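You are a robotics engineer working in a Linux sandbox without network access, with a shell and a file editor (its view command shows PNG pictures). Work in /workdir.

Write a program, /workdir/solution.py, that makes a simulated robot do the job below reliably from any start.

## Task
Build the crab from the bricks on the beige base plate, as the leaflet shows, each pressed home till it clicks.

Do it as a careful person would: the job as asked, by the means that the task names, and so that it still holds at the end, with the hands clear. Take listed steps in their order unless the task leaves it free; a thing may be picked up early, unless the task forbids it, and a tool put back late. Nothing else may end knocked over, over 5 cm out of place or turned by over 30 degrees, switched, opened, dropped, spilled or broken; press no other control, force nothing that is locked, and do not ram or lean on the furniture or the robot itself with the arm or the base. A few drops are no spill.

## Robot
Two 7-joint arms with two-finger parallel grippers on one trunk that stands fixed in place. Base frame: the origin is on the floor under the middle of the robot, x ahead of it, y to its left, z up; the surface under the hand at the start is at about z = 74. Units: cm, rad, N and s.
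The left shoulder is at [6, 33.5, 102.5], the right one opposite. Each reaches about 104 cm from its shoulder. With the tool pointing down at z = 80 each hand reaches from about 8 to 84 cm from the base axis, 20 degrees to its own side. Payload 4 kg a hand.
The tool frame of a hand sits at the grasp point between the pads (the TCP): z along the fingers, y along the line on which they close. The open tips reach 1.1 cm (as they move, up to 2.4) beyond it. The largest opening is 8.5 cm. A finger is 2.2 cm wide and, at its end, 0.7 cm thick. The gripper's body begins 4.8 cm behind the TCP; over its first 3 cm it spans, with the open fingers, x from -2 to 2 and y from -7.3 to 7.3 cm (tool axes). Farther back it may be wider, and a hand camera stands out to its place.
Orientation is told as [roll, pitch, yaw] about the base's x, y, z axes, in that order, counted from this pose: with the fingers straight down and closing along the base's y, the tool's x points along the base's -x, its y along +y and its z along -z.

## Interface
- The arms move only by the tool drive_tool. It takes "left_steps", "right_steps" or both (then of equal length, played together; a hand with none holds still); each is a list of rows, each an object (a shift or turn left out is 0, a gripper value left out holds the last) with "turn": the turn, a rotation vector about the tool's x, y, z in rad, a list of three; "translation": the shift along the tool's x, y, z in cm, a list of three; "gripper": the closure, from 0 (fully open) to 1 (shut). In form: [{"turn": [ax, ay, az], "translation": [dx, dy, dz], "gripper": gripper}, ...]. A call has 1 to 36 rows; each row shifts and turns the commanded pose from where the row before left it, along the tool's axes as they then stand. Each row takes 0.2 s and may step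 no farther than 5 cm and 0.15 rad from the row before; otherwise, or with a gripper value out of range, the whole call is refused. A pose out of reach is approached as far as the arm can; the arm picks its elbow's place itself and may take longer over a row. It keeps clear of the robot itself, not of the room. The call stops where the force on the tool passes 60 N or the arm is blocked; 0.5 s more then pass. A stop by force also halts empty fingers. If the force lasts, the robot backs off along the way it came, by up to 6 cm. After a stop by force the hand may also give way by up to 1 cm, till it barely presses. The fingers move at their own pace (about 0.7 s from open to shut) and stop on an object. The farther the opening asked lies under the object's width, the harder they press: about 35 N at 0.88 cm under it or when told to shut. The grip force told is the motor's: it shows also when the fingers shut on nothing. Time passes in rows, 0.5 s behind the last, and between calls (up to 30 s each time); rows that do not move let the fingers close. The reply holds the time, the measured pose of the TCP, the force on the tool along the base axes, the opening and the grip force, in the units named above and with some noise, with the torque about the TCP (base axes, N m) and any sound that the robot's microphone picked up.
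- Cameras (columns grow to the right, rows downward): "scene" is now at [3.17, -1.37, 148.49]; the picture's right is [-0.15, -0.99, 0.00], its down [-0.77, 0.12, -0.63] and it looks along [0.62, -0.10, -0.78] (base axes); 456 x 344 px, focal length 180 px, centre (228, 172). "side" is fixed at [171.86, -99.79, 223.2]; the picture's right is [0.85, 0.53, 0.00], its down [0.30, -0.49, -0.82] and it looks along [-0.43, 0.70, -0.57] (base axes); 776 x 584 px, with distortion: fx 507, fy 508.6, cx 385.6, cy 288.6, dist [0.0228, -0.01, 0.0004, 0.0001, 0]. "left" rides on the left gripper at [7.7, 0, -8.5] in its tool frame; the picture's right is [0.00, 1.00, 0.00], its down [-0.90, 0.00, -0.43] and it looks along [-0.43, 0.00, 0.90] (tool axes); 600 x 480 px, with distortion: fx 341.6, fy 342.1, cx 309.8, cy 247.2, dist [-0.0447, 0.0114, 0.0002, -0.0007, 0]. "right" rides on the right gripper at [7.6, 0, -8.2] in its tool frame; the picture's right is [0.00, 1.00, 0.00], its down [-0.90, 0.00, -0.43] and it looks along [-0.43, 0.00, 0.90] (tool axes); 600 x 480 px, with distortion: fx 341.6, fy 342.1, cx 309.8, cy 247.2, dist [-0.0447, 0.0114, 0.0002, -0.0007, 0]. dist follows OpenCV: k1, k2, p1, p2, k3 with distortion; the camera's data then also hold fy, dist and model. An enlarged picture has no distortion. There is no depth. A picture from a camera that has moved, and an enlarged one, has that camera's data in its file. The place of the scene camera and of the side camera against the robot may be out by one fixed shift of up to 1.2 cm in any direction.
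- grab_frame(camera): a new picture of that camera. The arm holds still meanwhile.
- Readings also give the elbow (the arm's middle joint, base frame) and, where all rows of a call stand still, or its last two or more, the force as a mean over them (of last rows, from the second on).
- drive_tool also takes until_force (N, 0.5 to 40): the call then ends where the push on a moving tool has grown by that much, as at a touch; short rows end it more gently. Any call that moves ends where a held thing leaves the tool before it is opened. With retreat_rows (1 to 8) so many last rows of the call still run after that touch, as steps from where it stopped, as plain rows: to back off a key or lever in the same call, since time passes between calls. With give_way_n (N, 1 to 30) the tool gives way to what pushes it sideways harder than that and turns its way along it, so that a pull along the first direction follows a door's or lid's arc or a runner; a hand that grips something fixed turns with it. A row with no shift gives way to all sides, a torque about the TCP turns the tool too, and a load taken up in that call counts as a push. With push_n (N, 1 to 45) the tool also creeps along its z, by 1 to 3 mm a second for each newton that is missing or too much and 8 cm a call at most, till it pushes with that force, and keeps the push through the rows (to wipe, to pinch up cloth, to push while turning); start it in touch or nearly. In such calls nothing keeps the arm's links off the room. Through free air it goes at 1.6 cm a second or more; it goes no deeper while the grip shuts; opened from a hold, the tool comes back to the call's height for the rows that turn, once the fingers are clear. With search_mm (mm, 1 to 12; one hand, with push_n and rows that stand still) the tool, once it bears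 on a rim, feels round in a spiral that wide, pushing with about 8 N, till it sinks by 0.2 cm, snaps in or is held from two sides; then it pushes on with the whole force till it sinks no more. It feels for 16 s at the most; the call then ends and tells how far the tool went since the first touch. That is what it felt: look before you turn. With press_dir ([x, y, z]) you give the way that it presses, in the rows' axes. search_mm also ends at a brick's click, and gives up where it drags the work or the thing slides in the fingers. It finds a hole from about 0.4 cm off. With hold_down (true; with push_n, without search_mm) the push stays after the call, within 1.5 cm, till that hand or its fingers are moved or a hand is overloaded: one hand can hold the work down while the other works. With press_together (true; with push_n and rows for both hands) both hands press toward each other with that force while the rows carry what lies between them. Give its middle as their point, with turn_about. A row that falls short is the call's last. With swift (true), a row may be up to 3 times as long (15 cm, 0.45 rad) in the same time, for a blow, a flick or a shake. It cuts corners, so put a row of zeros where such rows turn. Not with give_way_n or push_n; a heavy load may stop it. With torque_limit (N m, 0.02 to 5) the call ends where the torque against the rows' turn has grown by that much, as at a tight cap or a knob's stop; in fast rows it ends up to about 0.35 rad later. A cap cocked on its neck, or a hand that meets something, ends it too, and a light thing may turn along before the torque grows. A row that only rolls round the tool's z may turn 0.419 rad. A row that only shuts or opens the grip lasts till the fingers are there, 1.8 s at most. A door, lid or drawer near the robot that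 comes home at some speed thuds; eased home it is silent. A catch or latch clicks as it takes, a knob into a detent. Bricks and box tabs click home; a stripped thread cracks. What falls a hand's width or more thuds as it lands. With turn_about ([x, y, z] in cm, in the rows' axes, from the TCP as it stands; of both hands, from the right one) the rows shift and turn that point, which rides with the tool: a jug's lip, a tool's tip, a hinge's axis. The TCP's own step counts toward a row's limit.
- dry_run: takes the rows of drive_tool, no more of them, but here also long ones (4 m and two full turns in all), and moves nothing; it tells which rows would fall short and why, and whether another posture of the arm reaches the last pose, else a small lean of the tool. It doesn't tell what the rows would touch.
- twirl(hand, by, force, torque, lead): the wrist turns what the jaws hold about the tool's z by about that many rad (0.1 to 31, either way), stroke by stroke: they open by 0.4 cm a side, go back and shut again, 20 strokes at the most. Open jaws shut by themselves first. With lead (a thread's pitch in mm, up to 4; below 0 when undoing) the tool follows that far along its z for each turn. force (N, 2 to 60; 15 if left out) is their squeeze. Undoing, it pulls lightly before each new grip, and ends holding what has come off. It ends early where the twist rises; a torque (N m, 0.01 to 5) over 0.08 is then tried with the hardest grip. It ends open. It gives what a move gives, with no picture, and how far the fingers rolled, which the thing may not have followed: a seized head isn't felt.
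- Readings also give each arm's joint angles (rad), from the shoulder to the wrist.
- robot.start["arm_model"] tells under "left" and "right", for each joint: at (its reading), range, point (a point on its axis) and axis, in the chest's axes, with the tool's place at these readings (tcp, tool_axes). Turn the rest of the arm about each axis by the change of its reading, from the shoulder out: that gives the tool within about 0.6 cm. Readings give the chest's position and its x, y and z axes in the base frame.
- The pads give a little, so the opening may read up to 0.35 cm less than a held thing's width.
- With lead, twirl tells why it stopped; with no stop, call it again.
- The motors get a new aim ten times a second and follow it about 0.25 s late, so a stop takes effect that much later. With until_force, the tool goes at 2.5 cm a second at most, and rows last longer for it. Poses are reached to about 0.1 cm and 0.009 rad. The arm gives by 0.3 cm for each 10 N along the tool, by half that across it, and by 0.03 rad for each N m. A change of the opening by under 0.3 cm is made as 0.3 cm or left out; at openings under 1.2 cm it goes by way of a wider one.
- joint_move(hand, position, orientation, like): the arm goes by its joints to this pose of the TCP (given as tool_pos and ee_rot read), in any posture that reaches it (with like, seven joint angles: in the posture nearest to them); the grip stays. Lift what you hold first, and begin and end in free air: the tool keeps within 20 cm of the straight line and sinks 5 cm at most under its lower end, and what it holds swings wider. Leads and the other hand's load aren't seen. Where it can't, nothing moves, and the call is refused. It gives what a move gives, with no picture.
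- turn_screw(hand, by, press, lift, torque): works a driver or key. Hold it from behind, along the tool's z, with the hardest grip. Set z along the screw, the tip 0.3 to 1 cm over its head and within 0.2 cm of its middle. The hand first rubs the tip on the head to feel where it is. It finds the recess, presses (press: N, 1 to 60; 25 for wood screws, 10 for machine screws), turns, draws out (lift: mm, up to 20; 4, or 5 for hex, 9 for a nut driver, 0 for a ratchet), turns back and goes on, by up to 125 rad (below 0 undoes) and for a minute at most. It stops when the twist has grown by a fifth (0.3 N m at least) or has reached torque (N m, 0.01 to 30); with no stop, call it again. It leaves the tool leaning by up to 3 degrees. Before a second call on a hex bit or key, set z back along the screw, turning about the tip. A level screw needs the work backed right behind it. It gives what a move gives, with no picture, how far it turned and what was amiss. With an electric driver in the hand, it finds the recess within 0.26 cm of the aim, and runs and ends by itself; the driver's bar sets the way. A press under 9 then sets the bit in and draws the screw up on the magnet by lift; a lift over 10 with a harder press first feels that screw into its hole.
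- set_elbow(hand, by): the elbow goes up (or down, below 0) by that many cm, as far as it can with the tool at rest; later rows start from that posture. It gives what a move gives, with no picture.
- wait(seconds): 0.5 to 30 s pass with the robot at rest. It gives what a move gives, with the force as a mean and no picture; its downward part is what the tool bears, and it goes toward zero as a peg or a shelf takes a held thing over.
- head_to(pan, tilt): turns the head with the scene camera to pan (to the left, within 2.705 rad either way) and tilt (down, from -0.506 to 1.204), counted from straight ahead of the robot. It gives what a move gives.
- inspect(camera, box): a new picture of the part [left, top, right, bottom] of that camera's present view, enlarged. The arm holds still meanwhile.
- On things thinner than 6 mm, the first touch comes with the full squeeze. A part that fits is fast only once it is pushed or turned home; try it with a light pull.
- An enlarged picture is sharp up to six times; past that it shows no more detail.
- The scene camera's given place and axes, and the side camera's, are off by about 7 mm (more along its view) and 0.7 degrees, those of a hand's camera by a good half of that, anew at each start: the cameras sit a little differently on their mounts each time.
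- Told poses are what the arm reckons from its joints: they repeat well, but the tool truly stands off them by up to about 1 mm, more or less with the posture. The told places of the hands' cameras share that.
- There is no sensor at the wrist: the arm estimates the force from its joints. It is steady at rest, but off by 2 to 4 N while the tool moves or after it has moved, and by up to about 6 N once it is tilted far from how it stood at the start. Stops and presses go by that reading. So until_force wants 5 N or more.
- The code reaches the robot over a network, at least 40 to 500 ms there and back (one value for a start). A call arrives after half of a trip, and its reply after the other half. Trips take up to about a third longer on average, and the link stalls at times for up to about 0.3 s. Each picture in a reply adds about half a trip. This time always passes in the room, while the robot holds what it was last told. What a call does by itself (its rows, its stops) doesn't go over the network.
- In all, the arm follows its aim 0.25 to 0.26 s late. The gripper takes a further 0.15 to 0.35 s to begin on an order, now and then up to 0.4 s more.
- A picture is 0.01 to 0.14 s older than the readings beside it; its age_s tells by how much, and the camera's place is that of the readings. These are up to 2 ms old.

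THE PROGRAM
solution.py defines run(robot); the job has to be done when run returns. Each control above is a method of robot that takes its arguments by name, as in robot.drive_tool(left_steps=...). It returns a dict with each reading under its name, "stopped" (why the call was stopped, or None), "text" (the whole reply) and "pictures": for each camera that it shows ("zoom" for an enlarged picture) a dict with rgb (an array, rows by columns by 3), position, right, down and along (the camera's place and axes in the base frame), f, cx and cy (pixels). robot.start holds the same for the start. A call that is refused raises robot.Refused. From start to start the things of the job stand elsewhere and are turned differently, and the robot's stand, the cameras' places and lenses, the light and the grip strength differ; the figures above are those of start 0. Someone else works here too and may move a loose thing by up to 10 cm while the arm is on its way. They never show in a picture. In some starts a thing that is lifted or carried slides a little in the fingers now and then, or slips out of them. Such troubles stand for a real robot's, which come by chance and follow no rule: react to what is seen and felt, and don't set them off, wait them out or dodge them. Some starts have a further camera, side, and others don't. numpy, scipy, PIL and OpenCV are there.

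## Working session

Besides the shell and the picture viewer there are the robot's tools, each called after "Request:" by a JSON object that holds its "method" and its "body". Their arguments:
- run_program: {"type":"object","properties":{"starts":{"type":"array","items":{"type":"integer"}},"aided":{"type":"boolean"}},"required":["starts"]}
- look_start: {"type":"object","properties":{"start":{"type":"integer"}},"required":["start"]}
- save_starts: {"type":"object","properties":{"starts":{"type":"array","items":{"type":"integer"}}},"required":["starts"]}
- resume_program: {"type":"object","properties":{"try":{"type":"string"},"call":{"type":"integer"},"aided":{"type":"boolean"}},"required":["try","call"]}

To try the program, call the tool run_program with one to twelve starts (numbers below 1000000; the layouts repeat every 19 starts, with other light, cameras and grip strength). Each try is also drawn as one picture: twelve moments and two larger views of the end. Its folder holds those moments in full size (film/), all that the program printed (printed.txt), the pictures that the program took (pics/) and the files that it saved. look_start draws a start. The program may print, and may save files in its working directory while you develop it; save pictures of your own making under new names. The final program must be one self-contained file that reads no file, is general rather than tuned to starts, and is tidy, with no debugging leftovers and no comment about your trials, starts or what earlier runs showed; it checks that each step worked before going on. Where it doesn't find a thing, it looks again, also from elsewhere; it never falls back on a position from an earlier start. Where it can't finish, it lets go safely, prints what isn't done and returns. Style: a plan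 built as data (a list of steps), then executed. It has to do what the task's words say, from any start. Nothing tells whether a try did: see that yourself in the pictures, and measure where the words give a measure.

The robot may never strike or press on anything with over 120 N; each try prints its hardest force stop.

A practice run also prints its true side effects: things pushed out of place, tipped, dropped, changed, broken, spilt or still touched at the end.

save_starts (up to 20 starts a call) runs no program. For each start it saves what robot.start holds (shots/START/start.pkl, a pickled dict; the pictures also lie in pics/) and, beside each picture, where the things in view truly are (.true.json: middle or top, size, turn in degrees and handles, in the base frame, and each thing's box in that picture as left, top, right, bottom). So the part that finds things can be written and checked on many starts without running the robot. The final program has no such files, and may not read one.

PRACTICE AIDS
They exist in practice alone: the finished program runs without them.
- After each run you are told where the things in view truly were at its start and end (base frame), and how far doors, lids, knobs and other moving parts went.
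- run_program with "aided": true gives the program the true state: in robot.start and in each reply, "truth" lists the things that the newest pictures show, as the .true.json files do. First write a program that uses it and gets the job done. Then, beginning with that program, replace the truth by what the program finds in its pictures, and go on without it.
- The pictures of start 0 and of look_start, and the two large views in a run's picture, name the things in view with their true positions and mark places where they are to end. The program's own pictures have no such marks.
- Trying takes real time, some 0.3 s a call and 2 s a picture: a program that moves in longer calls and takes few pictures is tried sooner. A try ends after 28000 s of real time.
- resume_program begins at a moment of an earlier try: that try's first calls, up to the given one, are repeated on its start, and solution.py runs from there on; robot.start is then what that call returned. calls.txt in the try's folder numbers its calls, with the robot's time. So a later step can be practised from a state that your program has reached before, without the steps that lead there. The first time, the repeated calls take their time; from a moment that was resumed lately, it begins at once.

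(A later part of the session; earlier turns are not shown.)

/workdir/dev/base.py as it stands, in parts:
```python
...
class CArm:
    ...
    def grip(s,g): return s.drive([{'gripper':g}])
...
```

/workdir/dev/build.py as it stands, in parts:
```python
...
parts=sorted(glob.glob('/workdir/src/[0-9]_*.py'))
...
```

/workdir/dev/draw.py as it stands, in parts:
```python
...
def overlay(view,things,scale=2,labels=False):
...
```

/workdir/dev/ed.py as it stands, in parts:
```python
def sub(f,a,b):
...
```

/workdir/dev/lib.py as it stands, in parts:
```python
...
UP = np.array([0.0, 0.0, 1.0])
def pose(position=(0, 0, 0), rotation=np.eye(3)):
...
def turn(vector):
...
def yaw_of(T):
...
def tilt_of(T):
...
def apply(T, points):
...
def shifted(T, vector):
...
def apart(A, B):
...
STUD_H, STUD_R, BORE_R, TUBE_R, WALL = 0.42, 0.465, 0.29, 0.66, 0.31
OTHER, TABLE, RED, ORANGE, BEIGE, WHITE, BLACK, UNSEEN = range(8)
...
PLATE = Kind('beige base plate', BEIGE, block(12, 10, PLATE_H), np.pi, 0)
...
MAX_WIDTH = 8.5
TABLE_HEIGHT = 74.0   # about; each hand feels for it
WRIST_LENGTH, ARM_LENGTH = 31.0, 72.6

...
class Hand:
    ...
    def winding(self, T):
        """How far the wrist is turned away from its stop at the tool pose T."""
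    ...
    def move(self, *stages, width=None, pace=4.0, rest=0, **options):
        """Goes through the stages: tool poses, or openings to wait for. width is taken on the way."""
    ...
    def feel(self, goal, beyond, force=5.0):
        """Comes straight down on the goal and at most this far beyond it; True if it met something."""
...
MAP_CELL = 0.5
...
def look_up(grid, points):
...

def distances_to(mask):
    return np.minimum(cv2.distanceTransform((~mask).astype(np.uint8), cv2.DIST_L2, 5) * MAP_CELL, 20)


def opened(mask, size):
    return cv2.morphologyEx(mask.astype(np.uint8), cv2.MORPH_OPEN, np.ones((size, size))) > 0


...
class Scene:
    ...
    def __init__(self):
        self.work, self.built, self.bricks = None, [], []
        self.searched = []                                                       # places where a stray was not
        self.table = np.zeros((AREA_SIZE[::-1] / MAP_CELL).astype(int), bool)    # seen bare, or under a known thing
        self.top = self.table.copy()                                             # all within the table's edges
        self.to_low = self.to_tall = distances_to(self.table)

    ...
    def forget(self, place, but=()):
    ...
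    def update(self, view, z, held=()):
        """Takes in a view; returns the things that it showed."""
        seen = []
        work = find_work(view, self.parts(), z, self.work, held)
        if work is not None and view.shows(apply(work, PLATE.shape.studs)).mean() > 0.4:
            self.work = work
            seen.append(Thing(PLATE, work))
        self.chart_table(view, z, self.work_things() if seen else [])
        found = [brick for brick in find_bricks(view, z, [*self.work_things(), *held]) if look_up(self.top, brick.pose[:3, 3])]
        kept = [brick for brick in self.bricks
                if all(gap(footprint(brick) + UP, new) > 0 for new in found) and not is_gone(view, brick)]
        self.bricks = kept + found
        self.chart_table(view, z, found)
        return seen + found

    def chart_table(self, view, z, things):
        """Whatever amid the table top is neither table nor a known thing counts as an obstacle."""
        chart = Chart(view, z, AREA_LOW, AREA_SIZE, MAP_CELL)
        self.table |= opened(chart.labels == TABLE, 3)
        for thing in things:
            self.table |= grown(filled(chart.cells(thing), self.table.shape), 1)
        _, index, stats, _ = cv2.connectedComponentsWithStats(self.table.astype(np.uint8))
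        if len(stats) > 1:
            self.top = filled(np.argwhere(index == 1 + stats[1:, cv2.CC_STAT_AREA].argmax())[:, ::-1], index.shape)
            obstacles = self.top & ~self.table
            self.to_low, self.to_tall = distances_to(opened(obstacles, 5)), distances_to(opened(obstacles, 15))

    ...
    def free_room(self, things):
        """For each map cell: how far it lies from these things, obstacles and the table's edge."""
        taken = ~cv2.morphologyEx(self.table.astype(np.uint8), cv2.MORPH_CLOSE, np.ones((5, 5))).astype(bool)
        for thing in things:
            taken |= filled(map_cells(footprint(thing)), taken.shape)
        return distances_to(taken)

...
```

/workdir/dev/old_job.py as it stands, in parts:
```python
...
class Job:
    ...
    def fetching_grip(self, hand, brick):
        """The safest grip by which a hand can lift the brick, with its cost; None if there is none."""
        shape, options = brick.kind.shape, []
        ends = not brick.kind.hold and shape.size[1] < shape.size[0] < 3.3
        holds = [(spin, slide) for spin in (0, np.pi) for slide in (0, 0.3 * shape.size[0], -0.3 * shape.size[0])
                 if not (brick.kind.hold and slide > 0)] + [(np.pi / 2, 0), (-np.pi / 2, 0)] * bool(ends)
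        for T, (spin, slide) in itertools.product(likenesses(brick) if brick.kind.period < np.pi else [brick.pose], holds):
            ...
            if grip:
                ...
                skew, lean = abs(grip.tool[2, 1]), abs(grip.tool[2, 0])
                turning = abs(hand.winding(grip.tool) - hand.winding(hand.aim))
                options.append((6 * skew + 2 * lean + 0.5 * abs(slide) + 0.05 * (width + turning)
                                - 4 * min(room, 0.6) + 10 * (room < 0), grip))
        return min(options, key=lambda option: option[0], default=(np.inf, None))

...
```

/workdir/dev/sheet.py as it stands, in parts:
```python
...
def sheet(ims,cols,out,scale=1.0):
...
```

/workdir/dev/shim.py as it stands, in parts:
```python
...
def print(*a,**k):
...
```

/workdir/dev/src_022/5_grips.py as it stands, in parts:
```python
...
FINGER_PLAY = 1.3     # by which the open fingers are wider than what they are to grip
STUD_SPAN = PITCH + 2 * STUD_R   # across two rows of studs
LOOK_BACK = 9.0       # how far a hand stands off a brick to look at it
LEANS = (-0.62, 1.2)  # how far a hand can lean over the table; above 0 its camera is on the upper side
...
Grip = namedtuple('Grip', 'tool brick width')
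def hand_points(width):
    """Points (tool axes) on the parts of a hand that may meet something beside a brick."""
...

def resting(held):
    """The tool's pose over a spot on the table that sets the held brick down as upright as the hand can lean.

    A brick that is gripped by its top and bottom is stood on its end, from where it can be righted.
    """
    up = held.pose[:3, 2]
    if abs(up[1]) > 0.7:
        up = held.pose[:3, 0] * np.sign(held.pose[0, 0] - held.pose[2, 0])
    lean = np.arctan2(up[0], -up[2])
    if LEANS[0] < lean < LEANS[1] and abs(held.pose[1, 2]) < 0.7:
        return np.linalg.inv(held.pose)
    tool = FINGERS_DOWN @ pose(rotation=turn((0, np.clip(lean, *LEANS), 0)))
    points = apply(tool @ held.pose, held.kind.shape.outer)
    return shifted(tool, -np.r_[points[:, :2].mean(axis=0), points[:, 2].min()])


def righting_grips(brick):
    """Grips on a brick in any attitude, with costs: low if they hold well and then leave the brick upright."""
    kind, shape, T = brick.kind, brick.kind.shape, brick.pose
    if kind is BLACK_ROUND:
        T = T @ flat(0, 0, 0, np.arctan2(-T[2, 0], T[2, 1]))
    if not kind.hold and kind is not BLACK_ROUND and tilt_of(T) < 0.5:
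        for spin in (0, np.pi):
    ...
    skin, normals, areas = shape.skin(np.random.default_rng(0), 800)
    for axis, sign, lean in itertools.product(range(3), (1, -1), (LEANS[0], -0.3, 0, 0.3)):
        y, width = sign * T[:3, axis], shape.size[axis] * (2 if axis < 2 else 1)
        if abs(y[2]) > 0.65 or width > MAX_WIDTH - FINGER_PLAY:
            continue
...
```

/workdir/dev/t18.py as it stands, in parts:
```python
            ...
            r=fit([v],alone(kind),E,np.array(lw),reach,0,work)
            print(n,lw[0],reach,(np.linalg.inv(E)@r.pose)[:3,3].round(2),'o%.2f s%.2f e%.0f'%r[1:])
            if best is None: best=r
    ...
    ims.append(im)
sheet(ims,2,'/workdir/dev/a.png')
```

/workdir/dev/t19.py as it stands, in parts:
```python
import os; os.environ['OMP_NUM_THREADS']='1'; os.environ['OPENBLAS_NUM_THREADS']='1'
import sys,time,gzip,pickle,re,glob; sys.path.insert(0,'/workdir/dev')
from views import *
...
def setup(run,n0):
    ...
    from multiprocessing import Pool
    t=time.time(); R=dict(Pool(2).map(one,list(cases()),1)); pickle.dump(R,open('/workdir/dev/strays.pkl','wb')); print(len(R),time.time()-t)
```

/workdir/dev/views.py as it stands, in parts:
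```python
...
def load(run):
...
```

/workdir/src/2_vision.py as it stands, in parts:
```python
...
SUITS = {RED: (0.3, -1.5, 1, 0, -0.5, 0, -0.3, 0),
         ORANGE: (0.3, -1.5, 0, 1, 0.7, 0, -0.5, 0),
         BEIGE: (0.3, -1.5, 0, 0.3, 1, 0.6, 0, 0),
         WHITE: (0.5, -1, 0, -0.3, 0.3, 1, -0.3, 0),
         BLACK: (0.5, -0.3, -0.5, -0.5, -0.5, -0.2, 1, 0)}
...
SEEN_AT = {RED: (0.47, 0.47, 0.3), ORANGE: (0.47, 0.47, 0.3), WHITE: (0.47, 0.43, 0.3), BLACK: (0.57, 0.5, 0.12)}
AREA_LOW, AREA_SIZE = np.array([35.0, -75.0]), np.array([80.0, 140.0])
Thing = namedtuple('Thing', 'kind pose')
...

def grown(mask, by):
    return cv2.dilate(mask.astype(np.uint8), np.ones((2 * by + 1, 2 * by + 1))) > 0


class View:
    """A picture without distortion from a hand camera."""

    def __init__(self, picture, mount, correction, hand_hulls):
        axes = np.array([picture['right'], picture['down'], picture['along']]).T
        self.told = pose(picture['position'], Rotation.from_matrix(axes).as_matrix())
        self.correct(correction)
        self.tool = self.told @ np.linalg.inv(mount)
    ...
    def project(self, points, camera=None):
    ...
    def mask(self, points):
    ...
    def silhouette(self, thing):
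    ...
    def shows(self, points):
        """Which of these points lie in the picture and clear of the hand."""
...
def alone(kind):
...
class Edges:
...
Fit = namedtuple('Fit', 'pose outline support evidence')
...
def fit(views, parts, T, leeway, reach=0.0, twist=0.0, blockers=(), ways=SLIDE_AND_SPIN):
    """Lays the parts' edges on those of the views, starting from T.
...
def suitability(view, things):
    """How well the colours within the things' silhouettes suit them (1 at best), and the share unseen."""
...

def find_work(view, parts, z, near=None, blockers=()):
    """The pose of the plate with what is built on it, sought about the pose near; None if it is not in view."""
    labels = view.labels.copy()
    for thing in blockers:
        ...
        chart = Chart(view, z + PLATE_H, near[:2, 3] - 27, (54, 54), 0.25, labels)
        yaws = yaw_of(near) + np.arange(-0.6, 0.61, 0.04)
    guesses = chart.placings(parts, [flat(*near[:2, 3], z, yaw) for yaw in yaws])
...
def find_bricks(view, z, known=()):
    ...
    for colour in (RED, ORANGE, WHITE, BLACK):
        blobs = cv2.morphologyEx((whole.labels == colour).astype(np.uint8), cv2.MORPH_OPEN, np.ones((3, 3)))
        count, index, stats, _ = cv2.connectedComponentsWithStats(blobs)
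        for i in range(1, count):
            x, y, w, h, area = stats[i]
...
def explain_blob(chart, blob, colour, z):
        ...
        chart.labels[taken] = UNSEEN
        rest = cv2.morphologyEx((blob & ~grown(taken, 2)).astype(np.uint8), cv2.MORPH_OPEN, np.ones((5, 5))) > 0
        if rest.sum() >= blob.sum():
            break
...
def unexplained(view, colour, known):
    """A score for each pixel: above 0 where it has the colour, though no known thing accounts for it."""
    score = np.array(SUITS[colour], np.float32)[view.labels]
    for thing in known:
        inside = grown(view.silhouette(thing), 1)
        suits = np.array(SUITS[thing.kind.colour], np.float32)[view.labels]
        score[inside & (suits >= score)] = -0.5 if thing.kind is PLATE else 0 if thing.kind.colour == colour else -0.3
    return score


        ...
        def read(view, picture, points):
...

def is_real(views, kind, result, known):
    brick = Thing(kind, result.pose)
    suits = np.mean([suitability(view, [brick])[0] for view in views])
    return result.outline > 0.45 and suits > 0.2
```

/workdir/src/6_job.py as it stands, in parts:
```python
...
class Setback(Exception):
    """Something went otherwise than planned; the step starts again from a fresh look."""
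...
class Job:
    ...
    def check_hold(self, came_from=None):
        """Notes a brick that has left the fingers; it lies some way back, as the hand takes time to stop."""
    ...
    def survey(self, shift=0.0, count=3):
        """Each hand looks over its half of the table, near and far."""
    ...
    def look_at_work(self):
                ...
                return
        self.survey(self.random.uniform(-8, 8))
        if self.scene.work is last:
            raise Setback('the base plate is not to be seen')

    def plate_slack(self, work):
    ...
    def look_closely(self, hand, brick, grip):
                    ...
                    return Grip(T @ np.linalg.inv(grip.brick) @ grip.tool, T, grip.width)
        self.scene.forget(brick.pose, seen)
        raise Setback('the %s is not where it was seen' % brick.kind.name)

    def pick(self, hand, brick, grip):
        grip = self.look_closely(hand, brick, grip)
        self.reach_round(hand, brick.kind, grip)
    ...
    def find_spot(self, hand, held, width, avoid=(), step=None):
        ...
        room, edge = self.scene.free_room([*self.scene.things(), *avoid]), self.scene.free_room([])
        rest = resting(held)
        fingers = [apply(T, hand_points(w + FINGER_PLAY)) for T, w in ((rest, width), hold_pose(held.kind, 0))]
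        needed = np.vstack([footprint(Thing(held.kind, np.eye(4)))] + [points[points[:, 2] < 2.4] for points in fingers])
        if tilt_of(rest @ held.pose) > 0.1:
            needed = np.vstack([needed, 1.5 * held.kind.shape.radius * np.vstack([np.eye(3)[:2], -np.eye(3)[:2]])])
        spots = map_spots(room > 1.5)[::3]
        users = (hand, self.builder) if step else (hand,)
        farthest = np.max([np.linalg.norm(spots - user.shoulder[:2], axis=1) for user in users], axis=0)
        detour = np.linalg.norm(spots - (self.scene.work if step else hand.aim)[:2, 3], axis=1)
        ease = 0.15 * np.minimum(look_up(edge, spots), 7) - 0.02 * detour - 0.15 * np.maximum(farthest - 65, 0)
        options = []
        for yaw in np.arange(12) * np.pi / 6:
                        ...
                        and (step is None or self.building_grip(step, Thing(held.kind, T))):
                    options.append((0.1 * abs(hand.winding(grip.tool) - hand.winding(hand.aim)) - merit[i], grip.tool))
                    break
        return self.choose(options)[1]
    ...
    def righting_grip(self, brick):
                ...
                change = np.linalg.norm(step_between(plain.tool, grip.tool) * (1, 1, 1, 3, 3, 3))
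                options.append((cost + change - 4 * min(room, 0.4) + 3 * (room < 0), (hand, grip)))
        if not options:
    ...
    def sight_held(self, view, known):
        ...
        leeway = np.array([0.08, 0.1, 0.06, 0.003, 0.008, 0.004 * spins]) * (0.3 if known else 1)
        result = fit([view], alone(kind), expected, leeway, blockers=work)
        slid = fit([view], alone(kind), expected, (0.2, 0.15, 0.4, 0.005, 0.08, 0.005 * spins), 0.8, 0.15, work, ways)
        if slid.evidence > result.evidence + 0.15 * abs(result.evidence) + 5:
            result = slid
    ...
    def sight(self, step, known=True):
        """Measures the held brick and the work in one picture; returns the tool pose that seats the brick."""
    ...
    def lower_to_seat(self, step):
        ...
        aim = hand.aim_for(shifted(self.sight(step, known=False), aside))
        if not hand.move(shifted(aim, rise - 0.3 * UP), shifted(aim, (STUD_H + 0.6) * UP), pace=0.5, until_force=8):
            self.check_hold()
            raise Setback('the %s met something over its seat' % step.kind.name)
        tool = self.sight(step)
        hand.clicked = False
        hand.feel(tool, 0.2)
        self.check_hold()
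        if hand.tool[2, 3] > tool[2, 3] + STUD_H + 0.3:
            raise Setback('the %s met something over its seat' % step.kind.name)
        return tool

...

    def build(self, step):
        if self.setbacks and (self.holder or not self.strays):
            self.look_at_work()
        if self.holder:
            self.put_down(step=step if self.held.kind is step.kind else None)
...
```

```bash
cd /workdir; cat > dev/t20.py <<'E'
import sys; sys.path.insert(0,'/workdir/dev')
from t19 import *
R=pickle.load(open('/workdir/dev/strays.pkl','rb')); ims=[]
for i,(case,r) in enumerate(R.items()):
    r=Fit(*r); views,kind,last,known,z=setup(*case); b=Thing(kind,r.pose)
    su=[suitability(v,[b]) for v in views]
    un=[unexplained(v,kind.colour,known)[v.silhouette(b)&~v.covered].mean() if (v.silhouette(b)&~v.covered).any() else 0 for v in views]
    mid=apply(r.pose,kind.shape.size*UP/2); low=apply(r.pose,kind.shape.outer)[:,2].min()-z
    print(i,case[0][-10:],case[1],kind.name[:14].replace(' brick',''),'t%.0f low%.1f'%(np.degrees(tilt_of(r.pose)),low),'o%.2f s%.2f e%.0f'%r[1:],'su',*['%.1f'%s[0] for s in su],'un',*['%.1f'%u for u in un])
    v=views[int(np.argmin([s[1] for s in su]))]; u=np.clip(v.project(mid)[0],90,np.array([510,390])).astype(int)
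    im=overlay(v,[b],1)[u[1]-90:u[1]+90,u[0]-90:u[0]+90].copy(); cv2.putText(im,str(i),(2,16),0,.6,(255,255,0),2); ims.append(im)
sheet(ims,10,'/workdir/dev/a.png')
E
python dev/t20.py 2>&1 | sed 's/_start/_/; s/ 0\./ ./g; s/\([osew-]\)0\./\1./g'
```

```text
0 021_5 511 white 2x2 bric t1 low4.9 o.78 s.74 e281 su .9 .8 .8 un .4 .8 .5
1 021_7 443 red 2x4 sloped t71 low.1 o.38 s.36 e-51 su .1 -.1 .1 un .1 -.1 .1
2 021_7 536 black round br t0 low.1 o.81 s.70 e135 su .9 .8 .9 un .9 .8 .9
3 22_10 375 red 2x4 t0 low-.1 o.66 s.68 e396 su 1.0 1.0 1.0 un 1.0 1.0 1.0
4 23_11 47 orange 2x4 bri t0 low-.0 o.79 s.75 e462 su 1.0 1.0 1.0 un 1.0 1.0 1.0
5 23_11 140 white 2x4 bric t175 low-.1 o.54 s.48 e87 su .6 .6 .7 un .5 .6 .7
6 23_11 154 white 2x4 bric t180 low-.0 o.83 s.84 e464 su .7 .6 .7 un .7 .6 .7
7 23_11 168 white 2x4 bric t180 low-.0 o.79 s.81 e450 su .7 .7 .8 un .7 .7 .7
8 23_11 181 white 2x4 bric t180 low-.0 o.78 s.80 e438 su .7 .7 .8 un .7 .7 .8
9 23_11 195 white 2x4 bric t180 low-.0 o.78 s.81 e451 su .7 .7 .7 un .7 .7 .7
10 23_11 210 white 2x4 bric t90 low-.0 o.62 s.61 e270 su 1.0 .9 .8 un 1.0 .9 .8
11 23_11 224 white 2x4 bric t0 low-.1 o.76 s.69 e414 su 1.0 1.0 1.0 un 1.0 1.0 1.0
12 23_11 317 white 2x4 bric t90 low.0 o.67 s.63 e293 su .8 .9 .9 un .7 .9 .8
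13 23_11 331 white 2x4 bric t0 low-.0 o.81 s.72 e442 su 1.0 1.0 1.0 un 1.0 1.0 1.0
14 23_12 221 red 2x3 sloped t120 low.8 o.64 s.65 e232 su .9 1.0 1.0 un .9 .9 .9
15 23_12 235 red 2x3 sloped t0 low.0 o.61 s.62 e172 su 1.0 1.0 1.0 un 1.0 1.0 1.0
16 23_12 283 orange 2x4 bri t0 low.0 o.75 s.74 e477 su 1.0 1.0 .9 un 1.0 1.0 .9
17 23_12 349 orange 2x4 bri t1 low1.1 o.64 s.66 e348 su 1.0 1.0 1.0 un 1.0 1.0 1.0
18 23_12 460 red 2x6 t21 low.0 o.69 s.69 e556 su 1.0 1.0 1.0 un .7 .8 .7
19 23_12 523 red 2x6 t129 low-.1 o.64 s.63 e415 su 1.0 .9 .9 un 1.0 .9 .9
20 23_12 539 red 2x6 t90 low.0 o.56 s.55 e265 su .9 1.0 .9 un .9 1.0 .9
21 23_12 590 red 2x4 t0 low-.1 o.67 s.66 e361 su 1.0 1.0 1.0 un 1.0 1.0 1.0
22 23_12 671 red 2x4 sloped t0 low-.0 o.64 s.65 e286 su 1.0 1.0 1.0 un 1.0 1.0 1.0
23 23_12 738 white 2x2 bric t112 low5.5 o.40 s.48 e63 su .3 .4 .8 un -.2 -.2 -.0
24 23_12 750 white 2x2 bric t18 low.0 o.40 s.36 e-27 su .6 .5 .3 un .6 .5 .3
25 23_12 805 white 2x2 bric t167 low-.2 o.44 s.38 e-15 su .8 .7 1.0 un .8 .7 1.0
26 23_12 825 white 2x2 bric t105 low.1 o.51 s.47 e53 su .7 .6 .7 un .7 .6 .7
27 23_12 837 white 2x2 bric t107 low.1 o.50 s.48 e58 su .7 .5 .8 un .7 .5 .8
28 23_12 849 white 2x2 bric t165 low-.1 o.48 s.38 e-7 su 1.0 .0 1.0 un 1.0 .0 1.0
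29 23_12 860 white 2x2 bric t168 low.1 o.45 s.38 e-9 su 1.0 .0 .9 un 1.0 .0 .9
30 23_12 871 white 2x2 bric t165 low.1 o.52 s.43 e11 su .9 .0 .9 un .9 .0 .9
31 23_12 883 white 2x2 bric t128 low.2 o.59 s.59 e89 su .8 .0 .7 un .8 .0 .7
32 23_13 47 red 2x6 t0 low-.0 o.65 s.64 e478 su 1.0 1.0 1.0 un 1.0 1.0 1.0
33 23_13 181 red 2x3 sloped t1 low1.0 o.61 s.61 e153 su 1.0 1.0 1.0 un .9 1.0 .9
34 23_13 221 red 2x3 sloped t1 low.0 o.71 s.70 e231 su 1.0 1.0 1.0 un 1.0 1.0 1.0
35 23_13 365 red 2x6 t20 low-.1 o.59 s.59 e371 su 1.0 1.0 1.0 un .9 .9 .8
36 23_13 416 red 2x6 t0 low-.0 o.74 s.70 e576 su 1.0 1.0 .9 un 1.0 1.0 .9
37 23_13 460 red 2x4 t0 low-.0 o.76 s.75 e483 su 1.0 1.0 1.0 un 1.0 1.0 1.0
38 23_13 546 white 2x2 bric t180 low-.0 o.72 s.73 e212 su .8 .9 .9 un .8 .9 .9
39 23_13 562 white 2x2 bric t89 low-.1 o.61 s.61 e155 su .9 .9 .9 un .9 .9 .9
40 23_13 576 white 2x2 bric t1 low-.0 o.76 s.65 e217 su 1.0 .9 1.0 un 1.0 .9 1.0
41 23_13 636 black round br t89 low.0 o.76 s.72 e128 su .7 .7 .7 un .7 .7 .7
42 23_13 651 black round br t1 low.0 o.69 s.66 e115 su .3 .6 .8 un .3 .6 .8
43 23_14 80 white 2x4 bric t0 low1.0 o.71 s.67 e370 su 1.0 1.0 1.0 un 1.0 1.0 1.0
44 23_14 153 red 2x3 sloped t156 low-.2 o.61 s.62 e198 su 1.0 1.0 1.0 un 1.0 1.0 1.0
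45 23_14 167 red 2x3 sloped t156 low-.1 o.63 s.65 e212 su 1.0 .9 .8 un 1.0 .9 .8
46 23_14 181 red 2x3 sloped t1 low-.0 o.65 s.62 e170 su 1.0 1.0 .9 un 1.0 1.0 .9
47 23_14 229 red 2x3 sloped t44 low-.0 o.55 s.53 e104 su 1.0 1.0 1.0 un 1.0 1.0 1.0
48 23_14 246 red 2x3 sloped t1 low.0 o.59 s.59 e143 su 1.0 1.0 1.0 un 1.0 1.0 1.0
49 23_14 277 red 2x3 sloped t156 low-.1 o.65 s.65 e200 su .9 .8 .9 un .9 .8 .9
50 23_14 291 red 2x3 sloped t156 low-.1 o.62 s.65 e220 su 1.0 1.0 1.0 un 1.0 1.0 1.0
51 23_14 304 red 2x3 sloped t92 low-.1 o.52 s.50 e71 su .9 .8 1.0 un .5 .7 .4
52 23_14 318 red 2x3 sloped t1 low-.1 o.62 s.60 e154 su 1.0 1.0 1.0 un 1.0 1.0 1.0
53 23_14 376 orange 2x4 bri t122 low3.0 o.47 s.44 e49 su .8 .6 .5 un -.2 -.2 -.2
54 23_14 389 orange 2x4 bri t113 low2.2 o.44 s.43 e41 su .8 .8 .5 un -.2 -.1 -.2
55 23_14 401 orange 2x4 bri t93 low2.0 o.32 s.40 e5 su .4 .6 .9 un -.2 -.2 -.1
56 23_14 420 orange 2x4 bri t66 low1.2 o.51 s.49 e107 su .4 .7 .9 un -.2 -.3 .1
57 23_14 433 orange 2x4 bri t102 low1.2 o.34 s.40 e5 su .5 .3 .9 un -.1 -.4 .1
58 23_14 452 orange 2x4 bri t107 low1.7 o.41 s.40 e-2 su .4 .2 .5 un -.3 -.2 -.3
59 23_14 472 orange 2x4 bri t113 low1.7 o.43 s.43 e42 su .5 .8 .8 un -.2 -.1 -.3
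60 23_14 492 orange 2x4 bri t22 low-.1 o.55 s.44 e5 su .0 .0 .0 un .0 .0 .0
61 23_14 511 orange 2x4 bri t115 low1.3 o.30 s.40 e-4 su .6 .6 .9 un -.2 -.3 .0
62 23_14 530 orange 2x4 bri t106 low3.0 o.35 s.50 e117 su .3 .1 .1 un -.3 -.3 -.2
63 23_14 543 orange 2x4 bri t103 low1.2 o.34 s.39 e-11 su .5 .0 .9 un -.1 -.5 .1
```

View /workdir/dev/a.png

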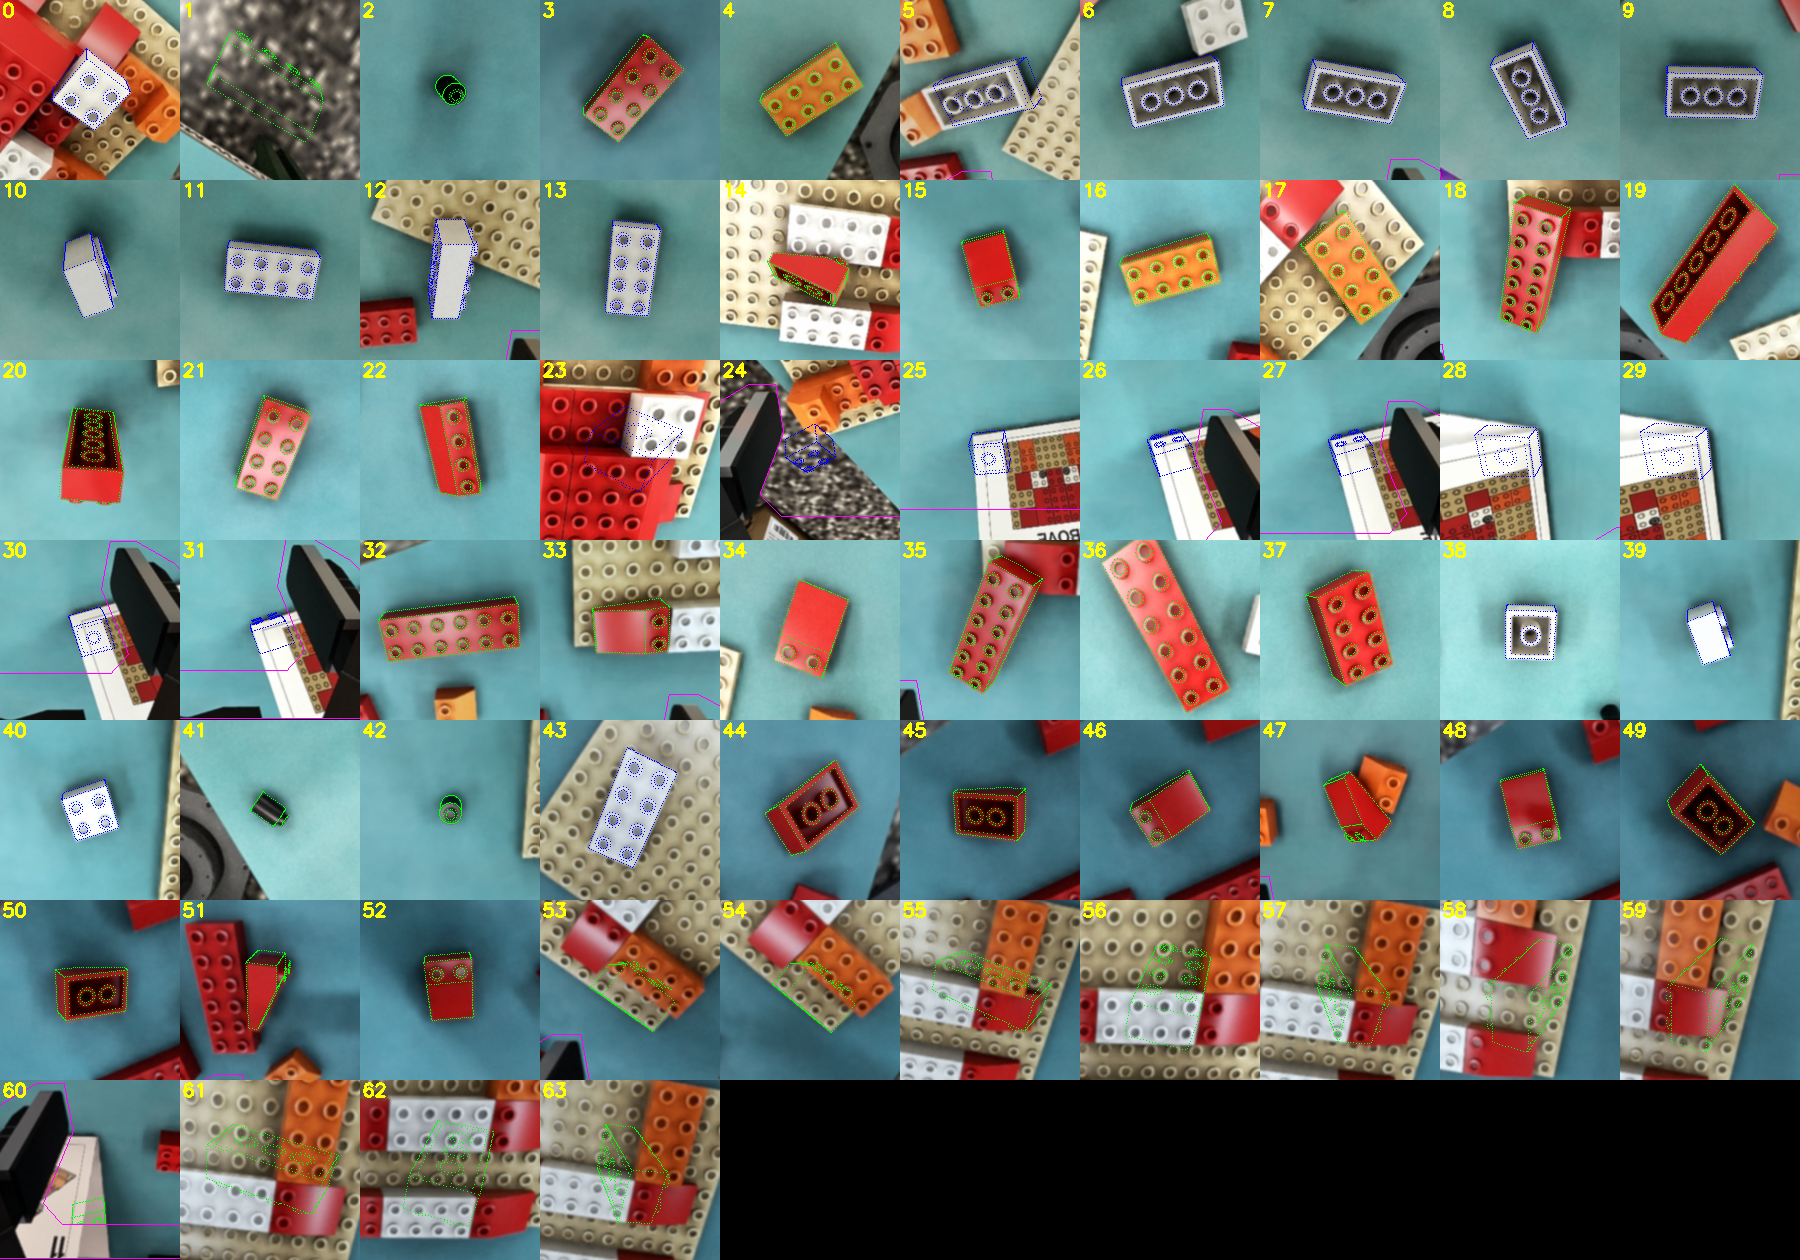

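```bash
cd /workdir; python - <<'E'
import sys,re; sys.path.insert(0,'dev')
from ed import sub
# --- vision
sub('2','''def is_real(views, kind, result, known):
    brick = Thing(kind, result.pose)
    suits = np.mean([suitability(view, [brick])[0] for view in views])
    return result.outline > 0.45 and suits > 0.2
''','''def is_real(views, kind, result, known):
    """A stray brick shows its colour where none is expected or, amid bricks of that colour, very clear edges."""
    covers = [view.silhouette(Thing(kind, result.pose)) & ~view.covered for view in views]
    scores = np.concatenate([unexplained(view, kind.colour, known)[cover] for view, cover in zip(views, covers)])
    odd = scores.sum() / max(len(scores), 1)
    return result.outline > 0.48 and (odd > 0.25 or odd > -0.05 and result.support > 0.55)
''')
sub('2','''    """A score for each pixel: above 0 where it has the colour, though no known thing accounts for it."""
    score = np.array(SUITS[colour], np.float32)[view.labels]
    for thing in known:
        inside = grown(view.silhouette(thing), 1)
        suits = np.array(SUITS[thing.kind.colour], np.float32)[view.labels]
        score[inside & (suits >= score)] = -0.5 if thing.kind is PLATE else 0 if thing.kind.colour == colour else -0.3
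    return score
''','''    """A score for each pixel: above 0 where it has the colour, though no known or large thing accounts for it."""
    score, unknown = np.array(SUITS[colour], np.float32)[view.labels], view.labels != TABLE
    for thing in known:
        inside = grown(view.silhouette(thing), 1)
        suits = np.array(SUITS[thing.kind.colour], np.float32)[view.labels]
        score[inside & (suits >= score)] = -0.5 if thing.kind is PLATE else 0 if thing.kind.colour == colour else -0.3
        unknown &= ~inside
    radius = 3.2 * view.f / (view.eye[2] - TABLE_HEIGHT)
    large = distances_to(distances_to(~unknown) > radius) < radius + 3
    return np.where(large & (score > -0.3), np.float32(-0.3), score)
''')
sub('2','''def grown(mask, by):
    return cv2.dilate(mask.astype(np.uint8), np.ones((2 * by + 1, 2 * by + 1))) > 0
''','''def grown(mask, by):
    return cv2.dilate(mask.astype(np.uint8), np.ones((2 * by + 1, 2 * by + 1))) > 0


def opened(mask, size):
    return cv2.morphologyEx(mask.astype(np.uint8), cv2.MORPH_OPEN, np.ones((size, size))) > 0


def distances_to(mask):
    return np.minimum(cv2.distanceTransform((~mask).astype(np.uint8), cv2.DIST_L2, 5), 1000)
''')
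sub('2','''        blobs = cv2.morphologyEx((whole.labels == colour).astype(np.uint8), cv2.MORPH_OPEN, np.ones((3, 3)))
        count, index, stats, _ = cv2.connectedComponentsWithStats(blobs)
''','''        count, index, stats, _ = cv2.connectedComponentsWithStats(opened(whole.labels == colour, 3).astype(np.uint8))
''')
sub('2','''        rest = cv2.morphologyEx((blob & ~grown(taken, 2)).astype(np.uint8), cv2.MORPH_OPEN, np.ones((5, 5))) > 0
''','''        rest = opened(blob & ~grown(taken, 2), 5)
''')
sub('2','''AREA_LOW, AREA_SIZE = np''','''TABLE_HEIGHT = 74.0   # about; each hand feels for it
AREA_LOW, AREA_SIZE = np''')
sub('3','''TABLE_HEIGHT = 74.0   # about; each hand feels for it
''','')
sub('4','''def distances_to(mask):
    return np.minimum(cv2.distanceTransform((~mask).astype(np.uint8), cv2.DIST_L2, 5) * MAP_CELL, 20)


def opened(mask, size):
    return cv2.morphologyEx(mask.astype(np.uint8), cv2.MORPH_OPEN, np.ones((size, size))) > 0
''','''def room_about(mask):
    return np.minimum(distances_to(mask) * MAP_CELL, 20)
''')
sub('4','self.to_low = self.to_tall = distances_to(self.table)','self.to_low = self.to_tall = room_about(self.table)')
sub('4','distances_to(opened(obstacles, 5)), distances_to(opened(obstacles, 15))','room_about(opened(obstacles, 5)), room_about(opened(obstacles, 15))')
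sub('4','return distances_to(taken)','return room_about(taken)')
# --- a lost plate is sought at all headings
sub('2','''def find_work(view, parts, z, near=None, blockers=()):
    """The pose of the plate with what is built on it, sought about the pose near; None if it is not in view."""
''','''def find_work(view, parts, z, near=None, blockers=(), twist=0.6):
    """The pose of the plate with what is built on it, sought about the pose near; None if it is not in view."""
''')
sub('2','yaws = yaw_of(near) + np.arange(-0.6, 0.61, 0.04)','yaws = yaw_of(near) + np.arange(-twist, twist + 0.01, 0.04)')
sub('4','''        self.searched = []                                                       # places where a stray was not
''','''        self.work_lost = False                                                   # it may have turned by any angle
        self.searched = []                                                       # places where a stray was not
''')
sub('4','''        work = find_work(view, self.parts(), z, self.work, held)
        if work is not None and view.shows(apply(work, PLATE.shape.studs)).mean() > 0.4:
            self.work = work
''','''        work = find_work(view, self.parts(), z, self.work, held, np.pi if self.work_lost and self.built else 0.6 + self.work_lost)
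        if work is not None and view.shows(apply(work, PLATE.shape.studs)).mean() > (0.7 if self.work_lost else 0.4):
            self.work, self.work_lost = work, False
''')
sub('6','''                return
        self.survey(self.random.uniform(-8, 8))
        if self.scene.work is last:
''','''                return
            self.scene.work_lost = True
        self.survey(self.random.uniform(-8, 8))
        if self.scene.work_lost:
''')
# --- righting
src=open('src/5_grips.py').read()
a=src.index('def resting(held):'); b=src.index('def righting_grips(brick):')
src=src[:a]+'''def resting(held):
    """The best way to set a held brick down: what is then left to do, and the tool's pose over the spot.

    The brick goes upright if the hand can lean far enough for it to fall that way; otherwise it is
    stood on a side, from where one or two more grips right it.
    """
    shape, options = held.kind.shape, []
    # Each way to lie: the brick's axis that points up, the work left, and how far it may fall into place.
    ways = [(UP, 0, 0.8 * np.arctan(shape.size[:2] @ abs(held.pose[1, 1::-1]))), (-UP, 6, 0.8)]
    ways += [(sign * np.eye(3)[axis], 2 + 2 * (2 * shape.size[1 - axis] > GRIP_WIDTH) + 0.1 * shape.size[axis], 0.1)
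             for axis, sign in ((0, 1), (0, -1), (1, 1), (1, -1)) if not (held.kind.hold and (axis, sign) == (0, -1))]
    for up, work, may_fall in ways:
        x, y, z = held.pose[:3, :3] @ up
        fall = np.clip(np.arctan2(x, -z), *LEANS) - np.arctan2(x, -z)
        rotation = Rotation.align_vectors([UP], [up])[0].as_matrix() @ held.pose[:3, :3].T @ turn((0, fall, 0))
        options.append((work + abs(fall) + 7 * (abs(fall) > may_fall) + 20 * (abs(y) > 0.7), pose(rotation=rotation)))
    work, tool = min(options, key=lambda option: option[0])
    middle, points = apply(tool @ held.pose, shape.size * UP / 2), apply(tool @ held.pose, shape.outer)
    return work, shifted(tool, -np.r_[middle[:2], points[:, 2].min()])


'''+src[b:]
open('src/5_grips.py','w').write(src)
sub('5','''STUD_SPAN =''','''GRIP_WIDTH = MAX_WIDTH - FINGER_PLAY   # the most that is gripped
STUD_SPAN =''')
sub('5','width > MAX_WIDTH - FINGER_PLAY','width > GRIP_WIDTH')
sub('5','(LEANS[0], -0.3, 0, 0.3)','(LEANS[0], -0.4, 0, 0.3)')
sub('5','''            rest = resting(held)
            if hold > 0.5 and apply(rest, hand_points(width + FINGER_PLAY))[:, 2].min() > 0.2:
                after = rest @ held.pose
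                askew = tilt_of(after) + 1.5 * (tilt_of(after) > 0.7) + (axis == 2) * (1 + 5 * abs(after[2, 1]))
                awkward = 0.5 * abs(lean) + abs(y[2]) + 0.3 * (1 + rest[2, 2]) + 0.15 * abs(aside)
                yield askew + awkward - 0.4 * min(hold, 2.5), Grip(tool, T, width)
''','''            if hold > 0.6:
                work, rest = resting(held)
                if apply(rest, hand_points(width + FINGER_PLAY))[:, 2].min() > 0.2:
                    awkward = 0.5 * abs(lean) + abs(y[2]) + 0.3 * (1 + rest[2, 2]) + 0.15 * abs(aside) + (axis == 2)
                    yield work + awkward - 0.5 * min(hold, 2.5), Grip(tool, T, width)
''')
sub('6','''        rest = resting(held)
''','''        work_left, rest = resting(held)
''')
sub('6','''        ease = 0.15 * np.minimum(look_up(edge, spots), 7) - 0.02 * detour - 0.15 * np.maximum(farthest - 65, 0)
''','''        ease = 0.15 * np.minimum(look_up(edge, spots), 12) - 0.025 * detour - 0.2 * np.maximum(farthest - 65, 0)
''')
sub('6','''                    options.append((0.1 * abs(hand.winding(grip.tool) - hand.winding(hand.aim)) - merit[i], grip.tool))
''','''                    turning = abs(hand.winding(grip.tool) - hand.winding(hand.aim))
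                    # A brick that could not be turned over as it lay is put down at some other heading.
                    options.append((0.1 * turning - merit[i] + 3 * self.random.random() * (work_left > 5), grip.tool))
''')
sub('6','''- 4 * min(room, 0.4) + 3 * (room < 0), (hand, grip)))''','''- 4 * min(room, 0.4) + 8 * (room < 0), (hand, grip)))''')
# --- a patch of colour that is no upright brick is a stray
sub('6','''        self.scene.forget(brick.pose, seen)
        raise Setback('the %s is not where it was seen' % brick.kind.name)
''','''        self.scene.forget(brick.pose, seen)
        if suitability(view, [brick])[0] > 0.3 and all(apart(thing.pose, brick.pose) > 3 for thing in seen):
            self.strays.append(brick)
        raise Setback('the %s is not where it was seen' % brick.kind.name)
''')
# --- the held brick
sub('6','''        result = fit([view], alone(kind), expected, leeway, blockers=work)
        slid = fit([view], alone(kind), expected, (0.2, 0.15, 0.4, 0.005, 0.08, 0.005 * spins), 0.8, 0.15, work, ways)
''','''        result = fit([view], alone(kind), expected, leeway, 0 if known else 0.2, blockers=work)
        leeway = (0.2, 0.15, 0.4, 0.005, 0.08, 0.005 * spins)
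        slid = max((fit([view], alone(kind), shifted(expected, aside * y), leeway, 0.8, 0.15, work, ways)
                    for aside in ([0] if known else [0, -0.14, 0.14])), key=lambda trial: trial.evidence)
''')
sub('6','''        if not hand.move(shifted(aim, rise - 0.3 * UP), shifted(aim, (STUD_H + 0.6) * UP), pace=0.5, until_force=8):
            self.check_hold()
            raise Setback('the %s met something over its seat' % step.kind.name)
        tool = self.sight(step)
        hand.clicked = False
        hand.feel(tool, 0.2)
''','''        hand.clicked = False
        hand.move(shifted(aim, rise - 0.3 * UP), shifted(aim, (STUD_H + 0.6) * UP), pace=0.5, until_force=8)
        self.check_hold()
        tool = self.sight(step)
        hand.feel(tool, 0.2)
''')
sub('6','''    def build(self, step):
        if self.setbacks and''','''    def build(self, step):
        if not self.setbacks:
            self.scene.searched = []
        elif''')
E
grep -n "def build" -A8 src/6_job.py; python dev/build.py
cat > dev/t21.py <<'E'
import sys; sys.path.insert(0,'/workdir/dev')
from t19 import *
R=pickle.load(open('/workdir/dev/strays.pkl','rb')); out=[]
for i,(case,r) in enumerate(R.items()):
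    r=Fit(*r); views,kind,last,known,z=setup(*case)
    covers=[v.silhouette(Thing(kind,r.pose))&~v.covered for v in views]
    sc=np.concatenate([unexplained(v,kind.colour,known)[c] for v,c in zip(views,covers)])
    out.append('%d:%s%.1f'%(i,'Y' if is_real(views,kind,r,known) else 'n',sc.mean() if len(sc) else 0))
print(*out)
E
python dev/t21.py
```

```text
219:    def building_grip(self, step, brick):
220-        """An upright grip with which the builder can take the brick straight to its seat, or None."""
221-        hand, options = self.builder, []
222-        for spin, T in itertools.product((0, np.pi), likenesses(brick)):
223-            hold, width = hold_pose(step.kind, spin)
224-            grip, seated = Grip(T @ hold, T, width), self.scene.work @ seat_of(step) @ hold
225-            if hand.reaches(seated) and hand.reaches(backed(grip.tool, LOOK_BACK)):
226-                room = self.room_for(hand, grip, brick)
227-                if room > 0.1:
--
580:    def build(self, step):
581-        if not self.setbacks:
582-            self.scene.searched = []
583-        elif (self.holder or not self.strays):
584-            self.look_at_work()
585-        if self.holder:
586-            self.put_down(step=step if self.held.kind is step.kind else None)
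587-        for _ in range(5):
588-            if self.strays:
0:Y0.6 1:n-0.3 2:Y0.9 3:Y1.0 4:Y1.0 5:Y0.6 6:Y0.7 7:Y0.7 8:Y0.7 9:Y0.7 10:Y0.9 11:Y1.0 12:Y0.8 13:Y1.0 14:Y0.9 15:Y1.0 16:Y1.0 17:Y1.0 18:Y0.7 19:Y0.9 20:Y0.9 21:Y1.0 22:Y1.0 23:n-0.2 24:n-0.0 25:n-0.3 26:n0.1 27:n0.1 28:n-0.2 29:n-0.2 30:n-0.2 31:n-0.2 32:Y1.0 33:Y0.9 34:Y1.0 35:Y0.9 36:Y1.0 37:Y1.0 38:Y0.9 39:Y0.9 40:Y1.0 41:Y0.7 42:Y0.6 43:Y1.0 44:Y1.0 45:Y0.9 46:Y1.0 47:Y1.0 48:Y1.0 49:Y0.9 50:Y1.0 51:Y0.6 52:Y1.0 53:n-0.2 54:n-0.2 55:n-0.2 56:n-0.2 57:n-0.1 58:n-0.3 59:n-0.2 60:n-0.3 61:n-0.1 62:n-0.3 63:n-0.1
```

```bash
cd /workdir && wc -l src/* && ls dev runs
```

```text
  202 src/1_model.py
  444 src/2_vision.py
  156 src/3_hand.py
  152 src/4_scene.py
  110 src/5_grips.py
  634 src/6_job.py
 1698 total
dev:
L
Q
R
S
_drop.py
_hook.py
_resume.py
a.png
b.png
base.py
build.py
comp.py
comp2.py
data.py
det.py
draw.py
ed.py
layouts.py
leaflet.png
lib.py
mosaic.png
old_job.py
resume.sh
sheet.py
shim.py
src_021
src_022
strays.pkl
t1.py
t10.py
t11.py
t12.py
t13.py
t14.py
t15.py
t16.py
t17.py
t18.py
t19.py
t2.py
t20.py
t21.py
t3.py
t4.py
t5.py
t6.py
t7.py
t8.py
t9.py
views.py
vis.py

runs:
002_start0
003_start0
004_start0
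005_start6
006_start6
007_start6
008_start6
009_start6
010_start6
011_start6
012_start6
013_start6
014_start6
015_start6
016_start6
017_start6
018_start6
019_start6
020_start1
020_start2
021_start0
021_start3
021_start4
021_start5
021_start6
021_start7
022_start0
022_start10
022_start8
022_start9
023_start11
023_start12
023_start13
023_start14
```

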